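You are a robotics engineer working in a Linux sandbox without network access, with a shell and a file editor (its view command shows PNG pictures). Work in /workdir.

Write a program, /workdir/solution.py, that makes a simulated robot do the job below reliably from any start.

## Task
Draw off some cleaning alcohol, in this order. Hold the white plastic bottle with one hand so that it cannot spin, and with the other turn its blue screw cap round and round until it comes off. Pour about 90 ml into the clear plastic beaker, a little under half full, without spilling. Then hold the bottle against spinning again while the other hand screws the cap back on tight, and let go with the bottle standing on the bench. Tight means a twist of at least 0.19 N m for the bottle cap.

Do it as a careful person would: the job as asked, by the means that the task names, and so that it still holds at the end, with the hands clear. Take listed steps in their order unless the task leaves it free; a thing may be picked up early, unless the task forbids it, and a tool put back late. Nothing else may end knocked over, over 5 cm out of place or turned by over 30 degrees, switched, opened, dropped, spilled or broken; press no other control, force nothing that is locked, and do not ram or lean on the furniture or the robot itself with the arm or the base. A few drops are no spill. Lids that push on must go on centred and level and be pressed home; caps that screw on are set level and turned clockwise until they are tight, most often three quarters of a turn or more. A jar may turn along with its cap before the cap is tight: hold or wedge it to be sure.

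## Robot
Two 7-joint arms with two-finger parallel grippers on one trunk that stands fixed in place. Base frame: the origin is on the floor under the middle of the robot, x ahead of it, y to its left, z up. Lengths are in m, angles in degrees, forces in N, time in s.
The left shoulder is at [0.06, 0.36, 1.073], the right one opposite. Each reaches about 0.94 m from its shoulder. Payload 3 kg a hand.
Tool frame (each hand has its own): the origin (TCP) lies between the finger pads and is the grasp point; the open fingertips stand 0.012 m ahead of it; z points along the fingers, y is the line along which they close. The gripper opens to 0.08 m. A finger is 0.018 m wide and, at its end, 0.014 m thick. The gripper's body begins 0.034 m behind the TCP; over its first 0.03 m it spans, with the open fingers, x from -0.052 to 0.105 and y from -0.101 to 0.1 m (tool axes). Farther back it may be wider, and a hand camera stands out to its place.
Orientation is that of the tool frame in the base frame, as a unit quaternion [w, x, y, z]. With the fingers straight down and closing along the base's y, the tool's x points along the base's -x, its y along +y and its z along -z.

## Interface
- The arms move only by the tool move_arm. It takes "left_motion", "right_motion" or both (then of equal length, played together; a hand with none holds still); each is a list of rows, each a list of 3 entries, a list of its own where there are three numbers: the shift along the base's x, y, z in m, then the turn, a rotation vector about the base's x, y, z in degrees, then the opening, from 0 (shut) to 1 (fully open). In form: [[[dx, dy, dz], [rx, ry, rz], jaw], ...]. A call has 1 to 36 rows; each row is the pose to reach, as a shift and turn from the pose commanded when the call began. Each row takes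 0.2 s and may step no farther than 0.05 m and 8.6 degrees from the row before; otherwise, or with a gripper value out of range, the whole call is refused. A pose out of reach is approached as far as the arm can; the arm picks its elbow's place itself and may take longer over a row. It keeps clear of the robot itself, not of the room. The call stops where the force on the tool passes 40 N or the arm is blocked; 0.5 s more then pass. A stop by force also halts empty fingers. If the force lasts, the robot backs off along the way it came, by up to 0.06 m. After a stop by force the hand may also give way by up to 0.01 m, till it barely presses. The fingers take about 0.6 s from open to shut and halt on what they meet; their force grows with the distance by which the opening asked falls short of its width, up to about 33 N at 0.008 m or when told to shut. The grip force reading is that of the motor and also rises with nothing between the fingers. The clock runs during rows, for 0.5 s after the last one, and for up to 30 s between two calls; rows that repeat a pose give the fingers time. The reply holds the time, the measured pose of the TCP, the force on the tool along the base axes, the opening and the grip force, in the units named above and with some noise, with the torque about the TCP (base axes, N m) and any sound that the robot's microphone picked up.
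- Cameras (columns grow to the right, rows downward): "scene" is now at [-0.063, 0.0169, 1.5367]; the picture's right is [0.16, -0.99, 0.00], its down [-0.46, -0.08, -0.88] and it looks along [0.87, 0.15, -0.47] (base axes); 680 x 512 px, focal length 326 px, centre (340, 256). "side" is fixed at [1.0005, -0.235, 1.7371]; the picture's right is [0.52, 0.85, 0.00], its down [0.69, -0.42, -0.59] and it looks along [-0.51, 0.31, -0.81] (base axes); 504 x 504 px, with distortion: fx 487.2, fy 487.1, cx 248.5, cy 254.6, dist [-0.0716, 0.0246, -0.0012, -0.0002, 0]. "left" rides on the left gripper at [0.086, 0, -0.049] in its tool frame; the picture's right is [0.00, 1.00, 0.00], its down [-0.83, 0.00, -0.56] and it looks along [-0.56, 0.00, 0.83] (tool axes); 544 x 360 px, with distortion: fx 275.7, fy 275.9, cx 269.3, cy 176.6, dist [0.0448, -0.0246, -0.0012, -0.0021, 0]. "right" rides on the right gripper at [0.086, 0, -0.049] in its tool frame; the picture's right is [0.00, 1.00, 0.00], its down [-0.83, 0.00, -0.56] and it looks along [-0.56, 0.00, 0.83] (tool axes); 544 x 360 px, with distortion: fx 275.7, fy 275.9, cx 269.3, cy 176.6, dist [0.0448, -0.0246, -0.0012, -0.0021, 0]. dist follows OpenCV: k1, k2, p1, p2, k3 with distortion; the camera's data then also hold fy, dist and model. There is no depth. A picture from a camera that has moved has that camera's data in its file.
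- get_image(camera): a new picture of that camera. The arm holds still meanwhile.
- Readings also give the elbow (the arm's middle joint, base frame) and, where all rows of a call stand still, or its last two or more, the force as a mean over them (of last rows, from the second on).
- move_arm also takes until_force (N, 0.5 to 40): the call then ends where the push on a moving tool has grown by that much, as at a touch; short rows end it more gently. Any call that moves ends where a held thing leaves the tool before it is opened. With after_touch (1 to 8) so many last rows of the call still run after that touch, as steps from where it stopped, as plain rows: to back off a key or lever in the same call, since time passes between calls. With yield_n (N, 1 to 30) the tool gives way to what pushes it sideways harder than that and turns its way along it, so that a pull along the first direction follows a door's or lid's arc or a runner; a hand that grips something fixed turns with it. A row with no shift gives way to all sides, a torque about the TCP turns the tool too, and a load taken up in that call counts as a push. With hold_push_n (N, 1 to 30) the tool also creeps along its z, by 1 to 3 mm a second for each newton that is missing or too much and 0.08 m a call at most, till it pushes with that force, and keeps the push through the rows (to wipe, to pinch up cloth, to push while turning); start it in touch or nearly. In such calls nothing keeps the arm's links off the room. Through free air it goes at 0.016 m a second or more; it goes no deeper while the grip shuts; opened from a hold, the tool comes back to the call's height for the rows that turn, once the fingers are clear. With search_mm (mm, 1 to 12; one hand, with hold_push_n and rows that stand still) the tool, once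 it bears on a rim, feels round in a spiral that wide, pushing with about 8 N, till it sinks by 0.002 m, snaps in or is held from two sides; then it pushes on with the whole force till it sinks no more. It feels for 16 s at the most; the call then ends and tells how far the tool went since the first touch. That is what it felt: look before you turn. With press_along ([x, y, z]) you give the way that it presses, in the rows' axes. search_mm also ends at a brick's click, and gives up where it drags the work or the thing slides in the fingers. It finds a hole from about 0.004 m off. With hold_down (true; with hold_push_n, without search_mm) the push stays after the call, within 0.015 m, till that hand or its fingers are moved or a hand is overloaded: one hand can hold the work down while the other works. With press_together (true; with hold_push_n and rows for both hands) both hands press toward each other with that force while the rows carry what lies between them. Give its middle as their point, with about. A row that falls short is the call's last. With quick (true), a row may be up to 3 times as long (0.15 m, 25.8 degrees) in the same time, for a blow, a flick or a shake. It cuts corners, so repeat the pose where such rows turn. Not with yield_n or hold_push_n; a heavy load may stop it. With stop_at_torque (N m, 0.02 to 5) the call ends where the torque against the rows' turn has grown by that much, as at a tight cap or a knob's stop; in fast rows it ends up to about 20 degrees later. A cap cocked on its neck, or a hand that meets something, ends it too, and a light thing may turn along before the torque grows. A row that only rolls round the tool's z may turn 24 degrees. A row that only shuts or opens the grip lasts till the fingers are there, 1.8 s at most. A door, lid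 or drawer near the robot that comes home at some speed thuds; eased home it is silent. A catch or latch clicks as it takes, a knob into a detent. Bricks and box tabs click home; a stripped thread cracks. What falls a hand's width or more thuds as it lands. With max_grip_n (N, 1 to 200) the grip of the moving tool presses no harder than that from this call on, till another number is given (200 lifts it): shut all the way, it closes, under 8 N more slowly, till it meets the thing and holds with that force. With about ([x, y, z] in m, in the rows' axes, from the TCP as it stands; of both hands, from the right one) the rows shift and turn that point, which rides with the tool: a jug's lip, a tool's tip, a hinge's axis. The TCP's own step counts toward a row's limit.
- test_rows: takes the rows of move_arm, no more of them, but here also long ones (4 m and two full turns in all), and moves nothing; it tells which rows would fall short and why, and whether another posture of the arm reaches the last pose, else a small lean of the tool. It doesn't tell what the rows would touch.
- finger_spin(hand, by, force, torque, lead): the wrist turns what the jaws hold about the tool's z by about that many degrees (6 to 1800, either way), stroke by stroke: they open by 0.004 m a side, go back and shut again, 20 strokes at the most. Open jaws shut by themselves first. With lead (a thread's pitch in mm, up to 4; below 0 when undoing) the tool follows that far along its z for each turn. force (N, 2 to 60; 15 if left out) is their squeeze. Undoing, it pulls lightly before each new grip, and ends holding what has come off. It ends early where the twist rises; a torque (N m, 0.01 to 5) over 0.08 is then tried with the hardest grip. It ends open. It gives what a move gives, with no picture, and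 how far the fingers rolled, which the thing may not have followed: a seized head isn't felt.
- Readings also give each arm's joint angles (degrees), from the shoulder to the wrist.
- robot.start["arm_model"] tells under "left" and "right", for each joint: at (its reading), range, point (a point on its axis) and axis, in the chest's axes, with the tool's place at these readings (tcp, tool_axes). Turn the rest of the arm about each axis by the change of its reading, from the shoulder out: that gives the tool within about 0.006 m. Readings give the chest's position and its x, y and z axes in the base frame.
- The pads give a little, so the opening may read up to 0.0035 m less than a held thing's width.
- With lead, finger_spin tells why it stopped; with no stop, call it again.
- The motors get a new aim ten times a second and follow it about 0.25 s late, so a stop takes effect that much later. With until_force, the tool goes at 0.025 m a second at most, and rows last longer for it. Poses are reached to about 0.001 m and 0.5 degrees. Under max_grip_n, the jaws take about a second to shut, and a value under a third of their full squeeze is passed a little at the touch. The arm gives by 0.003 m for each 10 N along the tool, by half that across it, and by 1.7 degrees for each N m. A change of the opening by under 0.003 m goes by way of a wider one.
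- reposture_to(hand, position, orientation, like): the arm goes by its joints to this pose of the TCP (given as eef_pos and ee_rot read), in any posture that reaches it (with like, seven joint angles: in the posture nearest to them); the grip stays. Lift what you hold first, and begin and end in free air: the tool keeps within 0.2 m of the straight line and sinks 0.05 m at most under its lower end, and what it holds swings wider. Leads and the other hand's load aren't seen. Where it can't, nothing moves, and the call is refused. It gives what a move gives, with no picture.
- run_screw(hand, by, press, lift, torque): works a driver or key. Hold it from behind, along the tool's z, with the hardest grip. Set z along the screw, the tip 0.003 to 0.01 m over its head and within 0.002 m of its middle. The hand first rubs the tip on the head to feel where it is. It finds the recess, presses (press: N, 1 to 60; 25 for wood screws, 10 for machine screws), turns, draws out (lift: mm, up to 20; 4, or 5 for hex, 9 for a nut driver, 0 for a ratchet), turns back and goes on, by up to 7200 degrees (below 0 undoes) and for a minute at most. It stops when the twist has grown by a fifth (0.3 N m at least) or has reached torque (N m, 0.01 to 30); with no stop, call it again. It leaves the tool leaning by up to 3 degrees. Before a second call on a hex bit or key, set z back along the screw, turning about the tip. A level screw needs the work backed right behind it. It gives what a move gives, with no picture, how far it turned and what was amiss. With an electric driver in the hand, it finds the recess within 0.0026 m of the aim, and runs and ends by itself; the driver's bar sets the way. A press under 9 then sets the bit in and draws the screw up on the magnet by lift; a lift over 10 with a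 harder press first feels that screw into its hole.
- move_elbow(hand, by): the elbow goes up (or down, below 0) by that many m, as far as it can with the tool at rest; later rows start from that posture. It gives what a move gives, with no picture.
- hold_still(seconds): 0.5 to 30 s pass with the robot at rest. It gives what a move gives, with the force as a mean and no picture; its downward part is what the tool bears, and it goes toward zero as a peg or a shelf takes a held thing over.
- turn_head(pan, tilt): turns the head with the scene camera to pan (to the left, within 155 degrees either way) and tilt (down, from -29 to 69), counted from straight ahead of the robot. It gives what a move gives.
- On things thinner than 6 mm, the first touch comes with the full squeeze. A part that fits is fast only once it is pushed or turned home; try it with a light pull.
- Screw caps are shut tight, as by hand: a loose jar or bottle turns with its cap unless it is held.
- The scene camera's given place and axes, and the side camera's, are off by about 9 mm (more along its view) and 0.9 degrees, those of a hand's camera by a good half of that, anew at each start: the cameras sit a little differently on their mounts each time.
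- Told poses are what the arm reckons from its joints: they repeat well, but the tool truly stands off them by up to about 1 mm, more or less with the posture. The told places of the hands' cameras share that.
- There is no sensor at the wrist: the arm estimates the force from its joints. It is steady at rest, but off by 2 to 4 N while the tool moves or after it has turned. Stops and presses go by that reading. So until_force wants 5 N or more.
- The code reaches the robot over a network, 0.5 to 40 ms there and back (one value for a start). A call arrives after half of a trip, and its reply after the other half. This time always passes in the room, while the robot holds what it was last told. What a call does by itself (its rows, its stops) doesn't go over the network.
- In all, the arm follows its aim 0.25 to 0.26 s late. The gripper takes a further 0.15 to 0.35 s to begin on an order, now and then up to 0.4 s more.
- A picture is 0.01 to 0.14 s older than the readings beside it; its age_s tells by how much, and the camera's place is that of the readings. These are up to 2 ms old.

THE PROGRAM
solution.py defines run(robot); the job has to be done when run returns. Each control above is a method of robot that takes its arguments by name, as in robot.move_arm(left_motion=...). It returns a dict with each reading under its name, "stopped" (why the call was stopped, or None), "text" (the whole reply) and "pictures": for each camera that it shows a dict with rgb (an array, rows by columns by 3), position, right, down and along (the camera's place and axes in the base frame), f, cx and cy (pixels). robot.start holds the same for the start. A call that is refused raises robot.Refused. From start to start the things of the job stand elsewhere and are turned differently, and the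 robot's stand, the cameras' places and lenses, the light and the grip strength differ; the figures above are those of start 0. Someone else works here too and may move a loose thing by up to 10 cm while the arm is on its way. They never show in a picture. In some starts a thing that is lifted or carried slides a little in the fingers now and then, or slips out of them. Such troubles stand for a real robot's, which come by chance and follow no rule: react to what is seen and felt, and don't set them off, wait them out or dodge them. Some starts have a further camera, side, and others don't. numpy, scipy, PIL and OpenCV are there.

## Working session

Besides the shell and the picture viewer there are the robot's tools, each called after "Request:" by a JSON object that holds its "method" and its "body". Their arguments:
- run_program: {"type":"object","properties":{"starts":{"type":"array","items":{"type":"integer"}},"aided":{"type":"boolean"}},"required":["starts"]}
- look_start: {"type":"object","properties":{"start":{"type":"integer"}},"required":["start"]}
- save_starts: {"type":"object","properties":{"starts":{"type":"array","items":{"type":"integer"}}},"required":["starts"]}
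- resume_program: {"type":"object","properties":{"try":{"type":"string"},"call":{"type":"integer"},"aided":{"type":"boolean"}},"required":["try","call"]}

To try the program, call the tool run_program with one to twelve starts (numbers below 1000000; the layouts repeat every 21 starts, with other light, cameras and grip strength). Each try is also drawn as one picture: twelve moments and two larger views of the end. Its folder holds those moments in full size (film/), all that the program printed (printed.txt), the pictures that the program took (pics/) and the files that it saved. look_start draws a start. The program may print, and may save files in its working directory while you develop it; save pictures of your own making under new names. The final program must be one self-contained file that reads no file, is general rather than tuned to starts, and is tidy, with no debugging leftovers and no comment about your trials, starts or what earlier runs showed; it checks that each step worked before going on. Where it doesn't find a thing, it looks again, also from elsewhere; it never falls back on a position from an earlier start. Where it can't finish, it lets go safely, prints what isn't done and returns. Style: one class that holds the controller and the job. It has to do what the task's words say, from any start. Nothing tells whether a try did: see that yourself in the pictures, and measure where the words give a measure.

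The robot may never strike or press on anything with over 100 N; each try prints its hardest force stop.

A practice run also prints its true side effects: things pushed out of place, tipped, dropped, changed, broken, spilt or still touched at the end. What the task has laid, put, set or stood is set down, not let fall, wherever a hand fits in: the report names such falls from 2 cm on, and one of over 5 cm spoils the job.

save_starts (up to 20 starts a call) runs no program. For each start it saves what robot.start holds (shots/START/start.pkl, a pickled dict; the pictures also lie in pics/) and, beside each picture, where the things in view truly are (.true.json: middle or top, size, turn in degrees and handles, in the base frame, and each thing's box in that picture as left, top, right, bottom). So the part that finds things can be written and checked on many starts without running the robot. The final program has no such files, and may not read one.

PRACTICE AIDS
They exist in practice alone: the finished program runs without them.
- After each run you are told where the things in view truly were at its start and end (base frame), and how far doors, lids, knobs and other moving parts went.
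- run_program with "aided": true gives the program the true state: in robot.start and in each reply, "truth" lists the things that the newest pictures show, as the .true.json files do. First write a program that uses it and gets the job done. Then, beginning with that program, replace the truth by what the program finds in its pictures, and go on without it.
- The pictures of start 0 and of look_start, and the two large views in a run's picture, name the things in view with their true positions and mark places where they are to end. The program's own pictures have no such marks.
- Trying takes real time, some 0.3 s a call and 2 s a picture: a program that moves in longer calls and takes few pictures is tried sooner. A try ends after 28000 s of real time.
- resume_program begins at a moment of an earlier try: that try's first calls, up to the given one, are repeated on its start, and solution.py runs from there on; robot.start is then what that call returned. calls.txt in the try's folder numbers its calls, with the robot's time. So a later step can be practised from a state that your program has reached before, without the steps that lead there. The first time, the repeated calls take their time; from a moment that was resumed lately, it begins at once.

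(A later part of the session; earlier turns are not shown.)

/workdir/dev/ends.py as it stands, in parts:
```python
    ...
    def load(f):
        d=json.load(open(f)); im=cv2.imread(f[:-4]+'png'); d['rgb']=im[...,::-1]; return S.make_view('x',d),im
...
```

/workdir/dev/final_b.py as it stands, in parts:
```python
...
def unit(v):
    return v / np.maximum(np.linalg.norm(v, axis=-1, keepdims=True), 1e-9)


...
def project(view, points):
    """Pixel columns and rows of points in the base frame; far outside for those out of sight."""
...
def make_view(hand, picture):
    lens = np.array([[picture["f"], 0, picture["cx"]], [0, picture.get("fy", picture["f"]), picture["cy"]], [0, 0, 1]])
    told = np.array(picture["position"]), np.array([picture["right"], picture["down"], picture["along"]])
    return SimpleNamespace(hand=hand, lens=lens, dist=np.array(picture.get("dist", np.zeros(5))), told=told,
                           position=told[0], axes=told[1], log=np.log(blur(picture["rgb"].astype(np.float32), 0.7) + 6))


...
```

View /workdir/runs/045_start205/film.png

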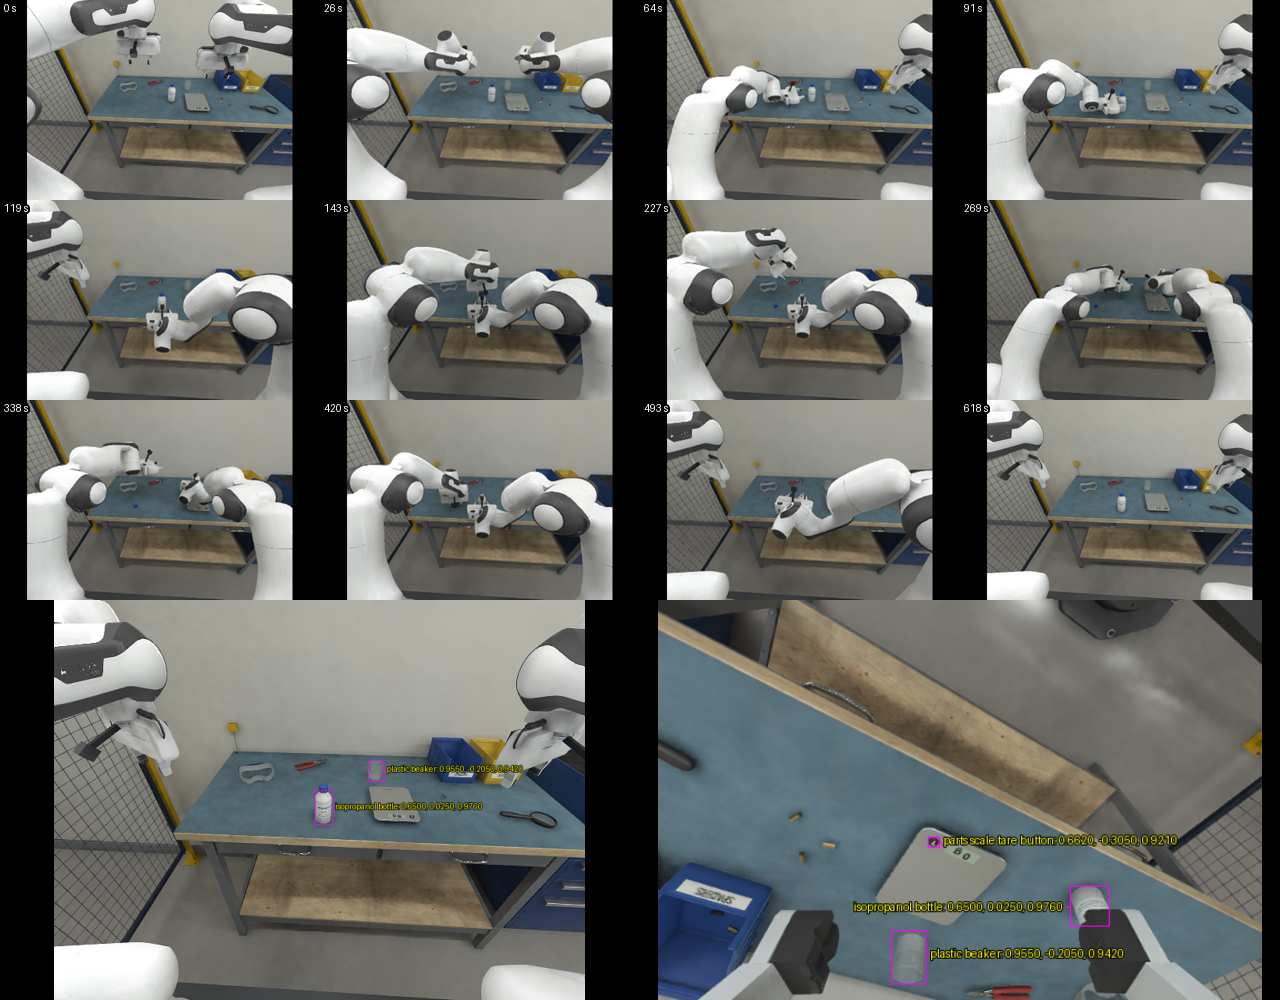

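View /workdir/dev/v.png

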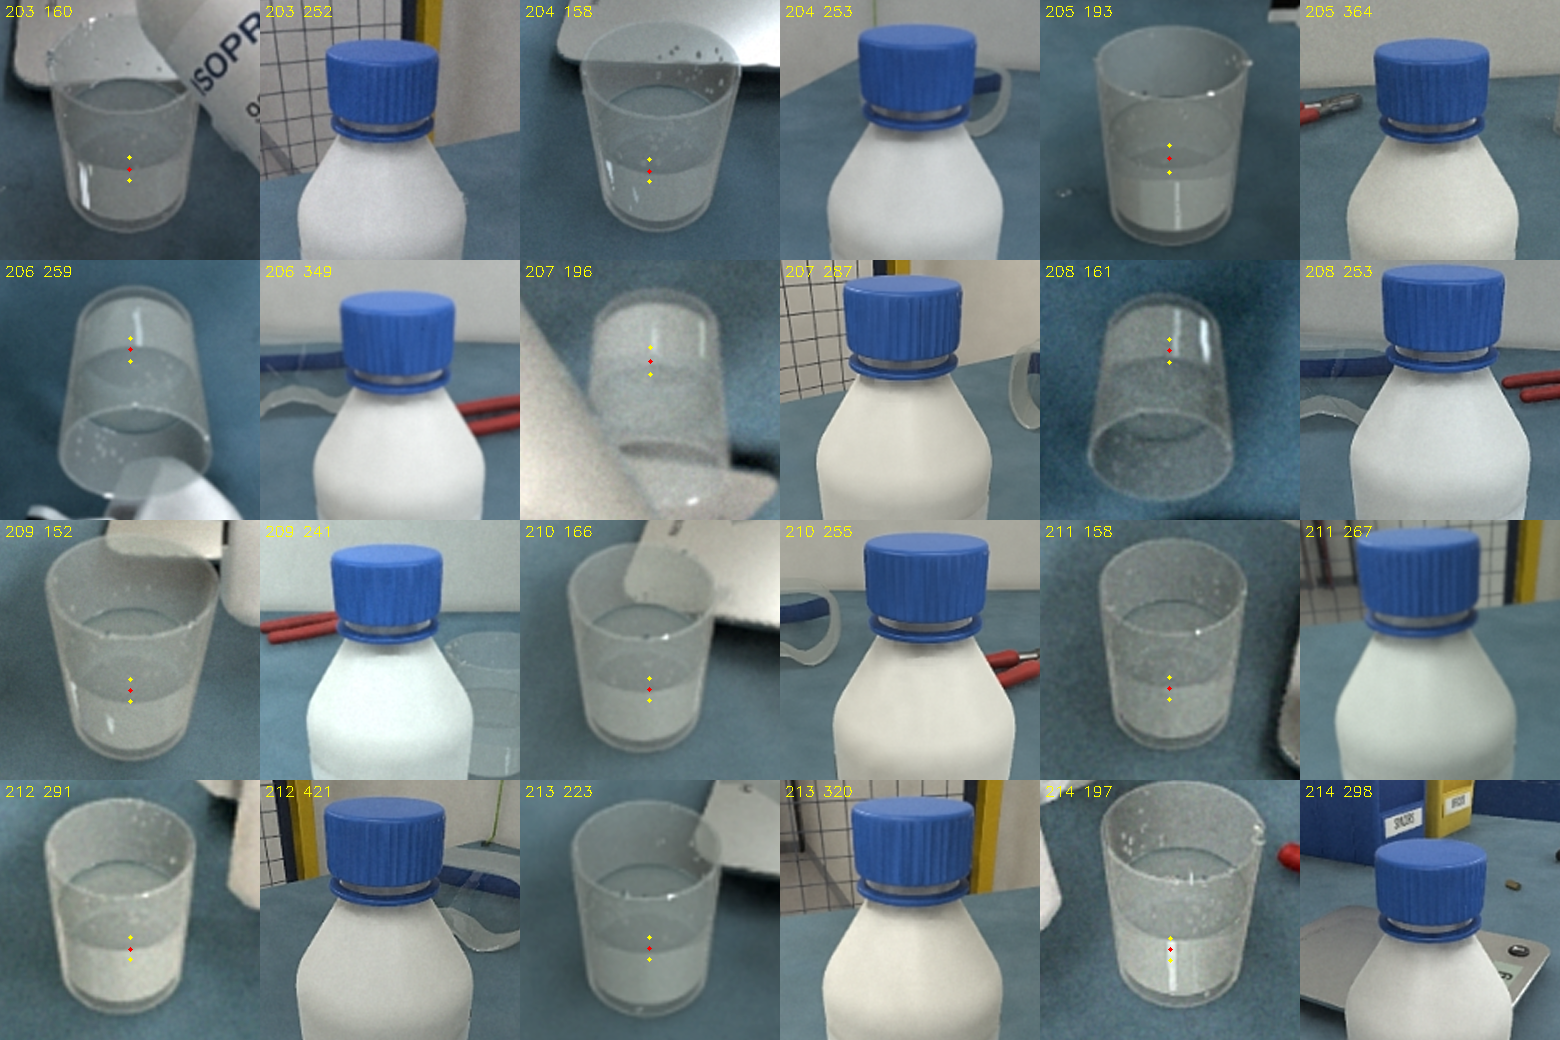

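```bash
cd /workdir && ls runs/045_start205; sed -n 1,400p runs/045_start205/calls.txt | grep -v get_image | cut -c1-170 | sed -n 30,75p
```

```text
calls.txt
film
film.png
pics
printed.txt
solution.py
45 78.5 s move_arm
47 82.2 s move_arm
49 85.5 s move_arm
50 86.4 s move_arm
51 89.4 s move_arm
52 90.7 s move_arm
53 91.8 s move_arm
54 92.9 s move_arm
56 97.2 s move_arm
58 100.0 s move_arm
59 100.9 s move_arm
60 105.4 s reposture_to
61 106.9 s reposture_to
62 108.5 s reposture_to
63 110.1 s reposture_to
64 111.9 s reposture_to
65 113.5 s reposture_to
66 115.6 s move_arm
68 118.6 s move_arm
70 120.2 s move_arm
72 122.7 s move_arm
73 124.0 s move_arm
74 125.8 s move_arm
76 128.8 s reposture_to
77 130.8 s reposture_to
78 132.3 s move_arm
80 134.6 s move_arm
81 135.7 s move_arm
82 136.6 s move_arm
84 138.3 s move_arm
85 140.2 s move_arm
86 141.3 s move_arm
87 142.7 s move_arm
88 183.1 s finger_spin
89 184.0 s move_arm
90 185.7 s move_arm
91 192.4 s move_arm
92 195.3 s move_arm
93 200.3 s move_arm
94 201.7 s move_arm
95 203.0 s move_arm
96 204.3 s move_arm
97 206.2 s move_arm
99 209.3 s move_arm
100 226.6 s reposture_to
101 228.1 s reposture_to
```

```bash
cd /workdir && cat > dev/lv.py <<'EOF'
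import sys,glob,json,cv2,numpy as np, importlib.util
spec=importlib.util.spec_from_file_location('S','/workdir/dev/final_b.py'); S=importlib.util.module_from_spec(spec); spec.loader.exec_module(S)
out=[]
for a in map(str.split,sys.stdin):
    f=glob.glob(f'/workdir/runs/{a[0]}/pics/{a[1]}_*.json')[0]; d=json.load(open(f)); im=cv2.imread(f[:-4]+'png'); d['rgb']=im[...,::-1]; v=S.make_view('x',d)
    K=np.array([float(a[2]),float(a[3]),0.902]); c=K+[0,0,.04]
    u,w=S.project(v,c); r=.075*v.lens[0,0]/((c-v.position)@v.axes[2]); k=350/r
    M=np.array([[k,0,350-k*u],[0,k,350-k*w]],float); t=cv2.normalize(cv2.warpAffine(im,M,(700,700),flags=cv2.INTER_CUBIC),None,0,255,cv2.NORM_MINMAX)
    to=S.unit((v.position-K)*[1,1,0])
    for name,rad,z in [('foot',0.027,0),('70',0.028,S.BEAKER_FLOOR+70/S.ML_PER_METRE),('90',0.028,S.BEAKER_FLOOR+90/S.ML_PER_METRE),('110',0.028,S.BEAKER_FLOOR+110/S.ML_PER_METRE),('rim',0.030,0.08)]:
        x,y=S.project(v,K+rad*to+[0,0,z]); p=(M@[x,y,1]).astype(int); cv2.circle(t,tuple(p.tolist()),3,(0,0,255),-1); cv2.putText(t,f'{name} {p[1]}',(int(p[0])+200,int(p[1])+5),0,.55,(0,255,255),1); print(a[0],name,p)
    out.append(t)
cv2.imwrite('/workdir/dev/v2.png',np.hstack(out))
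EOF
grep -n "BEAKER" solution.py | head; python dev/lv.py <<EOF
045_start205 193 0.955 -0.205
045_start214 197 0.957 0.177
EOF
```

```text
28:BEAKER = ("haze", [(0, 0), (0.030, 0), (0.031, 0.080), (0, 0.080)])
36:BEAKER_BORE, BEAKER_FLOOR, ML_PER_METRE = 0.029, 0.0132, 2790
38:          "beaker": SimpleNamespace(part=BEAKER, radius=0.033, height=0.081, least_score=0.2),
463:    wall = foot + heights[:, None, None] * UP + BEAKER_BORE * np.c_[np.cos(around), np.sin(around), 0 * around]
468:    amounts = ML_PER_METRE * (heights[gap:-gap] - BEAKER_FLOOR)
743:        views = [without(view, (BEAKER,), self.place["beaker"]) for view in views]
045_start205 foot [348 572]
045_start205 70 [349 437]
045_start205 90 [349 409]
045_start205 110 [349 379]
045_start205 rim [350 262]
045_start214 foot [350 562]
045_start214 70 [350 454]
045_start214 90 [350 431]
045_start214 110 [350 406]
045_start214 rim [349 311]
```

View /workdir/dev/v2.png

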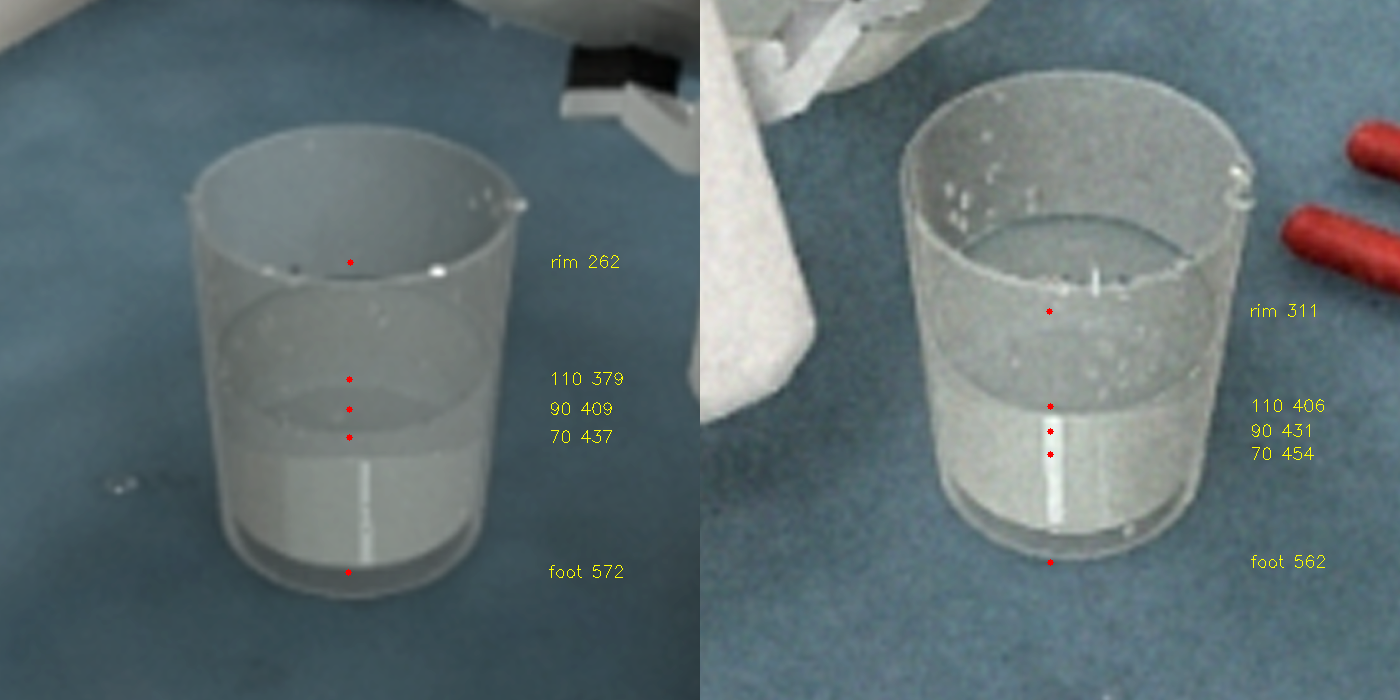

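```bash
cd /workdir && sed -n 1,110p solution.py
```

```text
"""Draw off 90 ml of cleaning alcohol: uncap the bottle, pour into the beaker, cap it again."""
from contextlib import suppress
from itertools import combinations, product
from types import SimpleNamespace

import cv2
import numpy as np
from scipy import ndimage, optimize
from scipy.spatial.transform import Rotation

SIDE = {"left": 1, "right": -1}
OTHER = {"left": "right", "right": "left"}
UP = np.array([0.0, 0.0, 1.0])
AREA = ((0.42, 1.16), (-0.56, 0.56))  # x and y ranges of the bench that the arms can work on
USUAL_BENCH = 0.9  # height assumed until it is measured
CELL = 0.005  # mesh of the bench map
FLAT, TALL = 0.024, 0.10  # heights allowed for the other things on the bench
CAMERA = np.array([0.086, 0.0, -0.049])  # place of a hand's camera in its tool frame
CAMERA_LEAN = 34.2  # degrees between its view and the fingers

# The things are solids of revolution. Each part is a convex profile of (radius, height)
# pairs, with the colour measure in which it stands out; with "log", any change of colour counts.
BODY = ("white", [(0, 0), (0.025, 0), (0.029, 0.005), (0.029, 0.099), (0.0275, 0.105), (0.0135, 0.1265)])
RING = ("blue", [(0, 0.129), (0.0157, 0.129), (0.016, 0.1297), (0.0158, 0.1306)])
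CAP = ("blue", [(0, 0), (0.016, 0), (0.016, 0.015), (0.015, 0.016), (0, 0.016)])
CAP_SEAT = 0.1347  # height of the shut cap's lower edge
CAP_ON = ("blue", [(r, h + CAP_SEAT) for r, h in CAP[1]])
BEAKER = ("haze", [(0, 0), (0.030, 0), (0.031, 0.080), (0, 0.080)])
# What a hand's camera sees of the thing that it holds, against any background.
NECK = ("log", [(0, 0.131), (0.0133, 0.131), (0.0133, 0.1465)])
RING_TIPS = ("blue", [(0.0157, 0.129), (0.016, 0.1297), (0.0159, 0.1306), (0.015, 0.131)])
CAP_TOP = ("log", [(0, 0.1502), (0.0155, 0.1502), (0.0155, 0.1503), (0, 0.1503)])
HELD_BOTTLE = (("log", BODY[1]), RING, RING_TIPS)
HELD_CAP = (("log", CAP_ON[1]), CAP_ON, CAP_TOP)
BOTTLE_HEIGHT, RING_HEIGHT = 0.148, 0.130
BEAKER_BORE, BEAKER_FLOOR, ML_PER_METRE = 0.029, 0.0132, 2790
THINGS = {"bottle": SimpleNamespace(part=BODY, radius=0.029, height=0.152, least_score=0.2),
          "beaker": SimpleNamespace(part=BEAKER, radius=0.033, height=0.081, least_score=0.2),
          "cap": SimpleNamespace(part=CAP, radius=0.017, height=0.017, least_score=0.2)}
THREAD_PITCH_MM = 3.0
WANTED_ML = 90.0
ML_PER_DEGREE = 9.7  # what leaves the bottle as it is tilted further
TIGHT_NM = 0.30

HOLD_HEIGHT = 0.062  # of the grip on the bottle; keeps that hand's camera under the turning hand
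CAP_GRIP = 0.0135  # of the TCP over the cap's lower edge
CAP_LIE = np.array([0, 0, CAP_GRIP + CAP_SEAT - RING_HEIGHT, -np.pi / 2, 0])  # of a bottle thought under the held cap
POUR_HEIGHT = 0.121  # of the TCP over the bench while pouring
SIGHT_HEIGHT = 0.21  # of the TCP over the bench for sighting the cap or the neck
CAP_CARRY = 0.178  # of the TCP over the bench with the loose cap
TIP_HEIGHT = 0.018  # of the TCP over the bench for tipping a fallen cap over
REACH_FROM_ABOVE = 0.735  # from a shoulder along the bench, with the fingers straight down
FREE_HEIGHT = 0.28  # over the bench, from where an arm may change its posture
LIFTS = (0.018, 0.042, 0.105)  # heights at which the bottle may be carried
STAND_OFF = 0.085  # of the TCP from the bottle before it goes in
STRAY = 0.10  # how far someone else may move a thing

# Balls (x, y, z, radius in the tool frame) that stand for the gripper's body, its camera and the last link.
HAND_BALLS = np.array(
    [(0, y, -0.060, 0.026) for y in (-0.075, -0.045, -0.015, 0.015, 0.045, 0.075)]
    + [(0, y, -0.082, 0.030) for y in (-0.072, -0.035, 0.035, 0.072)]
    + [(0, y, -0.050, 0.016) for y in (-0.087, 0.087)]
    + [(0, y, -0.128, 0.030) for y in (-0.06, 0.06)]
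    + [(0.093, 0, -0.060, 0.025), (0.052, 0, -0.070, 0.016), (-0.030, 0, -0.080, 0.024)]
    + [(0, 0, z, 0.048) for z in (-0.125, -0.165, -0.205, -0.245)])
# Postures (degrees) from which poses are solved: hand from above, and from the side with either wrist.
FROM_ABOVE = np.radians([[0, 0, 0, 107, 0, 72, -45]])
QUARTER_ROLL = np.radians([0, 0, 0, 0, 0, 0, 90])
FROM_SIDE = np.radians([[-swivel, 10, swivel, 120, 120 * way, 60, 30 * way]
                        for way in (1, -1) for swivel in (-45, 0, 45)])
# Poses of the left hand for looking over the bench (x, y, z, bearing, pitch, roll); the right one mirrors them.
SURVEY = [(0.52, 0.22, 1.22, -15, 88, -180), (0.62, 0.16, 1.21, -25, 80, -140), (0.72, 0.21, 1.20, -5, 75, -80),
          (0.80, 0.28, 1.20, 0, 48, -20), (0.74, 0.15, 1.20, -15, 50, 0)]
SURVEY_SHIFTS = np.array([(0, 0, 0), (-0.04, 0.04, 0.03), (-0.03, -0.04, 0.05)])  # for looking again from elsewhere
PARK = (0.42, 0.40, 1.25, 0, 90, -150)
HOPELESS = 1000.0  # cost of a move that cannot be made
CAP_BLOCKED = 30.0  # cost of holding the bottle so that the other hand can't get at the loose cap
ATTEMPTS = 20


# ---------------------------------------------------------------- geometry

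def unit(v):
    return v / np.maximum(np.linalg.norm(v, axis=-1, keepdims=True), 1e-9)


def aim(bearing, pitch, roll=0.0):
    """Tool axes with the fingers at this bearing and pitch (down); at roll 0 the camera is on top."""
    angles = np.stack(np.broadcast_arrays(bearing, 90.0 + np.asarray(pitch), 180.0 + np.asarray(roll)), -1)
    return Rotation.from_euler("ZYZ", angles, degrees=True).as_matrix()


def turn_between(start, end):
    """Rotation vector (radians, base axes) that takes one set of axes to another."""
    return Rotation.from_matrix(end @ np.swapaxes(start, -1, -2)).as_rotvec()


def lattice(*axes):
    return np.stack(np.meshgrid(*axes, indexing="ij"), -1)


def choices(*axes):
    """All combinations of these values, one a row; an axis may itself consist of rows."""
    return np.array([np.hstack(row) for row in product(*axes)], float)


def bearing_of(way):
    return np.degrees(np.arctan2(way[..., 1], way[..., 0]))
```

```bash
cd /workdir && sed -n 585,1010p solution.py
```

```text
def feasible(cost, **columns):
    """The plans that can be carried out, cheapest first, from arrays with one entry for each."""
    return [SimpleNamespace(cost=cost[k], **{name: column[k] for name, column in columns.items()})
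            for k in np.argsort(cost) if cost[k] < HOPELESS]


class AlcoholJob:
    """Controls the two arms through the job. A step that goes wrong raises RuntimeError and is begun anew."""

    def __init__(self, robot):
        self.robot = robot
        self.reading = robot.start
        self.arms = {hand: make_arm(robot.start, hand) for hand in SIDE}
        self.opening = {hand: 0.08 for hand in SIDE}
        self.bench = USUAL_BENCH
        self.mats = self.mounts = None  # found by the first survey
        self.to_edge = self.to_clutter = None  # distances over the bench map
        self.place = {}  # feet of the things that stand on the bench
        self.doubt = {}  # how far from these places the things may be that have gone missing
        self.grip = None  # how the bottle is held
        self.cap_hand = None  # the hand that holds the loose cap
        self.cap_faces = -UP  # the way of its open end
        self.way_back = []  # hands and poses that lead out of the pouring pose
        self.capped, self.to_pour, self.tightened = True, True, False
        self.dry_tilt = 77.0  # nothing more is expected to flow before this tilt
        self.most_seen_ml = 0.0
        self.setbacks = 0
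        self.chance = np.random.default_rng(0)

    # ------------------------------------------------------------ moving

    def pose(self, hand):
        quaternion = np.roll(self.reading[f"{hand}_ee_rot"], -1)
        return np.array(self.reading[f"{hand}_eef_pos"]), Rotation.from_quat(quaternion).as_matrix()

    def posture(self, hand):
        return np.radians([self.reading[f"{hand}_joint angles"]])

    def holds(self, hand, diameter):
        return abs(self.reading[f"{hand}_gripper_width"] - (diameter - 0.0015)) < 0.003

    def follow(self, hand, poses, **options):
        """Plays one row for each pose. Gives why it was stopped, if it was."""
        for first in range(0, len(poses), 36):
            position, axes = self.pose(hand)
            rows = [[(p - position).tolist(), np.degrees(turn_between(axes, a)).tolist(), self.opening[hand] / 0.08]
                    for p, a in poses[first:first + 36]]
            self.reading = self.robot.move_arm(**{f"{hand}_motion": rows}, **options)
            if self.reading["stopped"]:
                return self.reading["stopped"]
        return None

    def move(self, hand, *poses, pace=1.0):
        """Goes smoothly from pose to pose on straight lines."""
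        rows, last = [], self.pose(hand)
        for pose in poses:
            count = strides(last, pose, 0.026 * pace, 4.8 * pace) + 1
            rows += [between(last, pose, (1 - np.cos(np.pi * k / count)) / 2) for k in range(1, count + 1)]
            last = pose
        stopped = self.follow(hand, rows + [last])
        if stopped or strides(self.pose(hand), last, 0.006, 2.5) > 1:
            raise RuntimeError(f"the {hand} hand didn't get there ({stopped or 'it fell short'})")
        if strides(self.pose(hand), last, 0.0008, 0.5) > 1:
            self.follow(hand, [last, last])

    def jaws(self, hand, *openings, **options):
        for self.opening[hand] in openings:
            row = [[0, 0, 0], [0, 0, 0], self.opening[hand] / 0.08]
            self.reading = self.robot.move_arm(**{f"{hand}_motion": [row, row]}, **options)

    def touch_down(self, hand, depth):
        """Lowers the hand slowly till what it holds bears on something. Tells whether it does."""
        position, axes = self.pose(hand)
        poses = [(position - UP * d, axes) for d in np.arange(0.0008, depth, 0.0008)]
        return bool(self.follow(hand, poses, until_force=6))

    def wait(self, seconds):
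        self.reading = self.robot.hold_still(seconds=seconds)

    def overhead(self, hand, position, axes):
        """The pose in free air over this one, drawn in toward the shoulder where the arm is too short for it."""
        high = at_height(position, self.bench + FREE_HEIGHT)
        to_wrist = high - 0.207 * axes[..., 2] - self.arms[hand].points[0]
        too_far = np.maximum(0, np.linalg.norm(to_wrist, axis=-1, keepdims=True) - 0.765)
        return high - 1.15 * too_far * heading(bearing_of(to_wrist)), axes

    def rise(self, hand):
        position, axes = self.pose(hand)
        if position[2] < self.bench + FREE_HEIGHT - 0.01:
            clear = at_height(position, max(position[2], self.bench + SIGHT_HEIGHT))
            self.move(hand, (clear, axes), self.overhead(hand, position, axes))

    def travel(self, hand, pose, posture=None):
        """Goes by the joints to a pose in free air, in legs that stay high over the bench."""
        arm = self.arms[hand]
        if posture is None:
            posture = seeded(arm, FROM_ABOVE, pose[0][None], pose[1])[0]
        self.rise(hand)
        start = self.posture(hand)
        legs = 1 + int(np.degrees(np.abs(posture - start)[0, :6].max()) / 50)
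        for leg in range(1, legs + 1):
            via = start + (posture - start) * leg / legs
            position, axes = (part[0] for part in forward(arm, via)[:2])
            centres, radii = arm_balls(arm, via, HAND_BALLS)
            lowest = min(position[2] - 0.04, (centres[0, :, 2] - radii)[centres[0, :, 0] > AREA[0][0]].min(initial=9))
            position, axes = pose if leg == legs else (position + UP * max(0, self.bench + 0.22 - lowest), axes)
            self.reading = self.robot.reposture_to(
                hand=hand, position=position.tolist(),
                orientation=np.roll(Rotation.from_matrix(axes).as_quat(), 1).tolist(),
                like=np.degrees(solve(arm, via, position, axes, 8)[0]).tolist())
        if strides(self.pose(hand), pose, 0.01, 3) > 1:
            raise RuntimeError(f"the {hand} arm didn't reach its posture")

    def park(self, hand):
        if strides(self.pose(hand), mirrored(hand, PARK), 0.02, 5) > 1:
            self.travel(hand, mirrored(hand, PARK))

    # ------------------------------------------------------------ seeing

    def picture(self, hand):
        view = make_view(hand, self.robot.get_image(camera=hand)["pictures"][hand])
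        view.tool = (*self.pose(hand), self.reading[f"{hand}_gripper_width"])
        return view

    def develop(self, view):
        add_colours(view, self.mats[view.hand])
        remount(view, self.mounts[view.hand])
        view.hidden = finger_mask(view, *view.tool)
        return view

    def look(self, hand):
        return self.develop(self.picture(hand))

    def survey(self, shift):
        """Looks over the bench with both hands, finds the things of the job and maps the rest."""
        views = []
        for hand in SIDE:
            for number, pose in enumerate(SURVEY):
                position, axes = mirrored(hand, pose)
                (self.move if number else self.travel)(hand, (position + shift, axes))
                views.append(self.picture(hand))
        if self.mounts is None:
            self.mats = {hand: mat_colour([view for view in views if view.hand == hand]) for hand in SIDE}
            for view in views:
                add_colours(view, self.mats[view.hand])
            self.mounts, self.bench = calibrate(views)
        views = [self.develop(view) for view in views]
        self.place, self.doubt = {}, {}
        self.locate("bottle", views)
        self.capped = cap_rise(views, self.place["bottle"], 0.002)[1] > 0.3
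        views = [without(view, (BODY, RING, CAP_ON), self.place["bottle"]) for view in views]
        self.cap_faces = -UP
        if not self.capped:
            self.locate("cap", views)
            self.place["cap"], self.cap_faces = cap_attitude(views, self.place["cap"], -UP)
            views = [without(view, (CAP,), self.place["cap"]) for view in views]
        self.locate("beaker", views)
        views = [without(view, (BEAKER,), self.place["beaker"]) for view in views]
        top, heights = map_bench(views, self.bench)
        self.to_edge = CELL * (ndimage.distance_transform_edt(top) - ndimage.distance_transform_edt(~top))
        self.to_clutter = {height: CELL * ndimage.distance_transform_edt(heights < height) for height in (FLAT, TALL)}

    def locate(self, name, views):
        foot, score = find(views, (THINGS[name].part,), np.array([0.8, 0.0, self.bench]), 0.56)
        if score < THINGS[name].least_score:
            raise RuntimeError(f"the {name} isn't seen standing on the bench")
        self.place[name] = foot

    def in_plain_view(self, name, view):
        """Tells whether a thing's place is in the picture, with neither the fingers nor the other arm before it."""
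        points, other = shell(THINGS[name].part, self.place[name]), OTHER[view.hand]
        lines = np.linspace(points, view.position, 12, axis=1)
        past_arm = gap_between(lines, 0.005, *self.balls_of(other, self.posture(other))) > 0
        return np.mean(past_arm & (sample(view, view.hidden.astype(np.float32), points) == 0)) > 0.9

    def confirm(self, name, view, may_be_hidden=False, slack=0.012):
        """Checks that a thing still stands where it was. Gives its foot as this view shows it."""
        thing, before = THINGS[name], self.place[name]
        foot, score = find([view], (thing.part,), before, 0.02)
        glimpsed = may_be_hidden and score > thing.least_score / 2 and apart(foot, before) < 0.003
        if not glimpsed and (score < thing.least_score or apart(foot, before) > slack):
            foot, score = find([view], (thing.part,), before, 0.12)
            moved = score > thing.least_score + 0.12 and apart(foot, before) > slack
            if moved or not may_be_hidden or self.in_plain_view(name, view):
                self.doubt[name] = STRAY
                raise RuntimeError(f"the {name} is no longer seen where it was")
        elif apart(foot, before) > 0.004 and not may_be_hidden:
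            self.place[name] = foot
        return foot

    def confirm_cap(self, hand):
        """Checks that the loose cap still lies where and how it is thought to."""
        foot, faces = cap_attitude([self.look(hand)], self.place["cap"], self.cap_faces)
        if faces @ self.cap_faces < 0.8 or apart(foot, self.place["cap"]) > 0.015:
            raise RuntimeError("the cap doesn't lie as it was thought to")
        if apart(foot, self.place["cap"]) > 0.004:
            self.place["cap"] = foot

    def sighting_poses(self, hand, foot):
        """Half a turn of the hand above this place."""
        position = at_height(foot, self.bench + SIGHT_HEIGHT)
        bearing = bearing_of(foot - self.arms[hand].points[0])
        return [(position, aim(bearing, 90, -SIDE[hand] * roll)) for roll in np.linspace(45, 225, 10)]

    def sight(self, hand, part, foot):
        """The foot of a small upright part, from two looks from opposite sides whose errors cancel."""
        rolls = self.sighting_poses(hand, foot)
        self.travel(hand, self.overhead(hand, *rolls[0]))
        self.move(hand, rolls[0])
        views = [self.look(hand)]
        self.follow(hand, [(self.pose(hand)[0], self.pose(hand)[1] @ rolls[0][1].T @ axes) for _, axes in rolls[1:]])
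        self.move(hand, rolls[-1])
        views.append(self.look(hand))
        found, score = find(views, (part,), foot, 0.014, free_height=True)
        if score < 0.4:
            raise RuntimeError("the cap or the neck isn't seen from above")
        return found

    def see_in_hand(self, hand, parts, expected, *searches):
        """The lie of the held parts as the camera of their hand sees it. The searches are tried till one fits well."""
        view = self.look(hand)
        view.hidden[:] = False
        for guesses in searches:
            lie, fit = held_lie(view, parts, expected, guesses)
            if fit > 0.4:
                break
        if fit < 0.2:
            raise RuntimeError(f"what the {hand} hand should hold isn't seen in it")
        return lie

    def bottle_parts(self):
        return *HELD_BOTTLE, HELD_CAP[0] if self.capped else NECK

    def check_grip(self):
        """Notes how the bottle lies in the fingers now, and objects if it has slid far."""
        grip = self.grip
        if self.reading[f"{grip.hand}_gripper_width"] < 0.015:
            raise RuntimeError("the bottle has slipped out of the fingers")
        down, out = np.arange(grip.height - 0.125, 0.0091, 0.003), np.arange(-0.018, 0.0331, 0.003)
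        slid = grip.first_seen + choices(down, [0], out, np.arange(-4, 5) * 0.09, [0])
        canted = np.vstack([slid + [0, 0.04 * cant, 0, 0, cant] for cant in (-0.2, -0.1, 0, 0.1, 0.2)])
        bias = grip.first_seen - upright_lie(grip.height)
        grip.lie = self.see_in_hand(grip.hand, self.bottle_parts(), grip.lie + bias, slid, canted) - bias
        if np.any(np.abs(grip.lie - grip.known_lie) > [0.015, 0.008, 0.009, 0.14, 0.14]):
            grip.known_lie = grip.lie
            raise RuntimeError("the bottle has slid in the fingers")

    def off_centre(self, hand):
        """How far toward one of the opened fingers the bottle is seen to stand."""
        position, axes = self.pose(hand)
        standing = np.r_[(self.bench + RING_HEIGHT - position[2]) * axes[2], np.arcsin(axes[2, [2, 1]])]
        shifts = choices([-0.003, 0, 0.003], np.arange(-7, 8) * 0.002, np.arange(-7, 8) * 0.003, [0], [0])
        with suppress(RuntimeError):
            return self.see_in_hand(hand, self.bottle_parts(), standing, standing + shifts)[1] - standing[1]
        return 0.0

    # ------------------------------------------------------------ planning

    def room(self, points, ignore):
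        """Distance of points from the things on the bench."""
        cells, over = map_cell(points), points[..., 2] - self.bench
        prisms = [(distance[cells], height) for height, distance in self.to_clutter.items()]
        prisms += [(apart(points, foot) - THINGS[name].radius - self.doubt.get(name, 0), THINGS[name].height)
                   for name, foot in self.place.items() if name not in ignore]
        return np.min([np.hypot(np.maximum(beside, 0), np.maximum(over - height, 0)) for beside, height in prisms], 0)

    def rehearse(self, hand, postures, path, tool_balls, ignore=("bottle",), other_arm=None):
        """Follows many paths in thought. Gives their costs by the worst moment, and the postures at their ends."""
        arm, cost = self.arms[hand], 0.0
        count = max(len(np.atleast_2d(position)) for position, _ in path)
        postures = np.broadcast_to(postures, (count, 7))
        for start, end in zip(path, path[1:]):
            steps = strides(start, end, 0.03, 12)
            for step in range(1, steps + 1):
                position, axes = between(start, end, step / steps)
                before, postures = postures, solve(arm, postures, position, axes, 3)
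                tcp, reached, joints, _ = forward(arm, postures)
                miss = np.linalg.norm(tcp - position, axis=-1) + 0.1 * np.abs(reached - axes).max((1, 2))
                stretch = np.linalg.norm(joints[:, 5] - joints[:, 0], axis=-1)
                to_limit = np.degrees(np.minimum(postures - arm.limits[0], arm.limits[1] - postures).min(1))
                centres, radii = arm_balls(arm, postures, tool_balls)
                off_bench = np.hypot(np.maximum(-self.to_edge[map_cell(centres)] - 0.01, 0),
                                     np.maximum(centres[..., 2] - self.bench, 0)) - radii
                now = (HOPELESS * (miss > 0.002) + shortfall(to_limit, 4, 20) + shortfall(-stretch, -0.709, -0.67)
                       + shortfall(stretch, 0.27, 0.35)
                       + shortfall(-np.degrees(np.abs(postures - before).max(1)), -35, -15)
                       + shortfall(joints[:, 3, 2] - joints[:, 0, 2], -0.03, 0.08)
                       + shortfall(arm.side * joints[:, 3, 1], 0.08, 0.22)
                       + shortfall(off_bench[:, len(tool_balls) - len(HAND_BALLS):].min(1), 0.005, 0.012)
                       + 2 * shortfall(off_bench[:, len(tool_balls):].min(1), 0.012, 0.035)
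                       + 2 * shortfall((self.room(centres, ignore) - radii).min(1), 0.004, 0.03))
                if other_arm is not None:
                    now += shortfall(gap_between(centres, radii, *other_arm), 0.03, 0.07)
                cost = np.maximum(cost, now)
        # After a setback, chance has a say among the good ways, so that the same one isn't taken again and again.
        return cost + self.chance.uniform(0, min(0.25 * self.setbacks, 1.5), count), postures

    def balls_of(self, hand, *postures, gripper=(0.058, HOLD_HEIGHT)):
        """Balls that cover an arm in all of these postures, with the bottle unless told otherwise."""
        centres, radii = arm_balls(self.arms[hand], np.vstack(postures), gripper_balls(*gripper))
        return np.vstack(centres), np.tile(radii, len(centres))

    def free_spots(self, room, ignore):
        spots = choices(np.arange(0.5, 0.86, 0.025), np.arange(-0.45, 0.46, 0.025), [self.bench])
        return spots[(self.to_edge[map_cell(spots)] > 0.06) & (self.room(spots, ignore) > room)]

    def grip_path(self, position, axes):
        """From free air down in front of the bottle and in."""
        back = -heading(bearing_of(axes[..., 2]))
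        return [(at_height(position + (STAND_OFF + 0.04) * back, self.bench + FREE_HEIGHT), axes),
                (position + STAND_OFF * back, axes), (position, axes)]

    def plan_grips(self, hand, feet, heights):
        """Ways to take the bottle from the side, were it at any of these feet."""
        options = choices(feet, np.arange(-75, 76, 15), heights, FROM_SIDE)
        feet, heights = options[:, :3], options[:, 4]
        bearings = bearing_of(feet - self.arms[hand].points[0]) + options[:, 3]
        path = self.grip_path(feet + heights[:, None] * UP, aim(bearings, 0.0))
        start = seeded(self.arms[hand], options[:, 5:], *path[0])
        cost, end = self.rehearse(hand, start, path, gripper_balls(0.08))
        return feasible(cost + 0.1 * np.abs(end[:, 2]), hand=[hand] * len(cost), foot=feet, bearing=bearings,
                        height=heights, start=start, end=end)

    def carry_path(self, start, lie, foot, bearing, lift):
        """Up, across and down till the bottle stands upright on foot."""
        lean, cant = np.degrees(lie[3:])
        kept = np.clip(lean, -4, 18)  # to right a bottle that leans outward, the wrist would come too low
        axes = aim(bearing, kept - lean, -cant)
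        end = foot + 0.025 * abs(np.sin(np.radians(kept))) * UP - axes @ on_bottle(lie, 0.0)
        high = end[..., 2] + lift
        return [start, (at_height(start[0], high), start[1]), (at_height(end, high), axes), (end, axes)]

    def plan_carries(self, hand, posture, lie, feet):
        """Ways to set the held bottle down at any of these feet and withdraw."""
        start = tuple(part[0] for part in forward(self.arms[hand], np.atleast_2d(posture))[:2])
        options = choices(feet, np.arange(-75, 76, 15), LIFTS)
        bearings = bearing_of(start[1][:, 2]) + options[:, 3]
        path = self.carry_path(start, lie, options[:, :3], bearings, options[:, 4])
        cost, end = self.rehearse(hand, posture, path, gripper_balls(0.058, RING_HEIGHT - lie[0]))
        cost = np.maximum(cost, self.rehearse(hand, end, self.grip_path(*path[-1])[::-1], gripper_balls(0.08))[0])
        cost += 15 * options[:, 4] + np.abs(options[:, 3]) / 400
        return feasible(cost, foot=options[:, :3], bearing=bearings, lift=options[:, 4])

    def pour_pose(self, lie, style, tilt):
        """The hand's pose at this tilt of the bottle; from 65 degrees on its lip is over the beaker's middle.

        The style tells the bearing of the axis that the bottle tilts about, to which side it tilts, by how much
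        the hand comes to lie above it, and how far the hand is swung outward before it begins.
        """
        bearing, way, above, swing = np.moveaxis(style, -1, 0)
        early = max(0.0, 1 - tilt / 45)
        spin = Rotation.from_rotvec(np.multiply.outer(-way * above * (1 - early), [1, 0, 0]), degrees=True).as_matrix()
        bearing = bearing + swing * early
        lip = aim(bearing, 0.0, way * max(tilt, 65)) @ spin @ on_bottle(lie, BOTTLE_HEIGHT - 0.001)
        back = np.interp(tilt, [0, 45, 65], [0.06, 0.04, 0]) * heading(bearing)
        position = at_height(self.place["beaker"] - lip - back, self.bench + POUR_HEIGHT)
        return position, aim(bearing, 0.0, way * tilt) @ spin

    def pour_path(self, start, lie, style, lift):
        """From the bench to beside the beaker, then tilting over it."""
        tilts = [self.pour_pose(lie, style, tilt) for tilt in (0, 45, 65, 96)]
        high = start[0][2] + lift
        return [start, (at_height(start[0], high), start[1]), (at_height(tilts[0][0], high), tilts[0][1])] + tilts

    def plan_pours(self, hand, posture):
        """Ways to pour for a hand that holds the bottle on the bench in this posture."""
        start = tuple(part[0] for part in forward(self.arms[hand], np.atleast_2d(posture))[:2])
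        straight = bearing_of(self.place["beaker"] - self.arms[hand].points[0])
        options = choices(straight + np.arange(-60, 61, 12), (1, -1), (5, 20, 35, 50), (0, 30 * SIDE[hand]), LIFTS)
        style, lift = options[:, :4], options[:, 4]
        balls = gripper_balls(0.058, HOLD_HEIGHT)
        cost, end = self.rehearse(hand, posture, self.pour_path(start, upright_lie(HOLD_HEIGHT), style, lift), balls)
        sight_line = self.sight_lines(bearing_of(self.place["beaker"] - self.arms[OTHER[hand]].points[0]), 0.3, 45)
        off_sight_line = gap_between(*arm_balls(self.arms[hand], end, balls), sight_line, np.zeros(12))
        cost += 3 * shortfall(off_sight_line, -0.11, 0.1) + 15 * lift + style[:, 2] / 80 + np.abs(style[:, 3]) / 300
        return feasible(cost, style=style, lift=lift, end=end)

    def sight_lines(self, bearing, distance, slope):
        """Twelve points from near the beaker to a camera that looks down on it along this bearing and slope."""
        back = -np.asarray(distance)[..., None] * aim(bearing, slope)[..., 2]
        return self.place["beaker"] + 0.04 * UP + back[..., None, :] * np.linspace(0.15, 1, 12)[:, None]

    def plan_watches(self, hand, coming_arm, other_arm):
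        """Poses from which this hand's camera sees the beaker past the other arm, and poses to wait in as it comes."""
        arm = self.arms[hand]
        holds = [(CAMERA_LEAN - 4, 180, *FROM_ABOVE[0])] + [(4 - CAMERA_LEAN, 0, *seed) for seed in FROM_SIDE]
        options = choices(bearing_of(self.place["beaker"] - arm.points[0]) + np.arange(-60, 61, 15),
                          (0.2, 0.25, 0.3, 0.36), (45, 35), holds)
        bearing, distance, slope, lean, roll = options[:, :5].T
        lines, axes = self.sight_lines(bearing, distance, slope), aim(bearing, slope + lean, roll)
        far = self.sight_lines(bearing, 0.42, slope)[:, -1] - axes @ CAMERA
        path = [(at_height(far, self.bench + FREE_HEIGHT), axes), (lines[:, -1] - axes @ CAMERA, axes)]
        start = seeded(arm, options[:, 5:], *path[0])
        cost, _ = self.rehearse(hand, start, path, gripper_balls(0.08), (), other_arm)
        cost += shortfall(gap_between(lines, np.zeros(12), *other_arm), 0.018, 0.05)
        cost += shortfall(gap_between(*arm_balls(arm, start, gripper_balls(0.08)), *coming_arm), 0.035, 0.08)
        return feasible(cost + 4 * distance + (45 - slope) / 10 + 0.3 * (roll == 0),
                        high=list(zip(*path[0])), low=list(zip(*path[1])), start=start)

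    def plan_watched_pour(self):
        """The best pour from the present grip that the other hand can watch, and how; else None twice."""
        hand, pairs = self.grip.hand, []
        for plan in self.plan_pours(hand, self.posture(hand))[:40]:
            plan.path = self.pour_path(self.pose(hand), self.grip.lie, plan.style, plan.lift)
            postures = [self.posture(hand)]
            for leg, share in product(range(1, 6), (0, 0.3, 0.6)):
                postures.append(solve(self.arms[hand], postures[-1], *between(*plan.path[leg:leg + 2], share), 8))
            watches = self.plan_watches(OTHER[hand], self.balls_of(hand, *postures[:10]),
                                        self.balls_of(hand, postures[10], plan.end))
            pairs += [(plan, watch) for watch in watches[:1]]
            if len(pairs) == 8:
                break
        return min(pairs, key=lambda pair: pair[0].cost + 0.7 * pair[1].cost, default=(None, None))

    def cap_spots(self, hand, foot):
        """Places on this hand's side of a bottle where its cap may be laid, and their costs."""
        ignore = ("bottle", "cap")
        spots = self.free_spots(0.045, ignore)
        under_way = np.min([self.room(foot + share * (spots - foot), ignore) for share in (0.4, 0.6, 0.8)], 0)
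        return spots, (3 * apart(spots, foot) + 0.6 * (under_way < 0.02)
                       + shortfall(self.to_edge[map_cell(spots)], 0.03, 0.12)
                       + shortfall(-apart(spots, self.arms[hand].points[0]), -REACH_FROM_ABOVE, -0.62)
                       + shortfall(apart(spots, self.place["beaker"]), 0.09, 0.2)
                       + shortfall(SIDE[hand] * (spots - foot)[:, 1], 0.1, 0.17))
```

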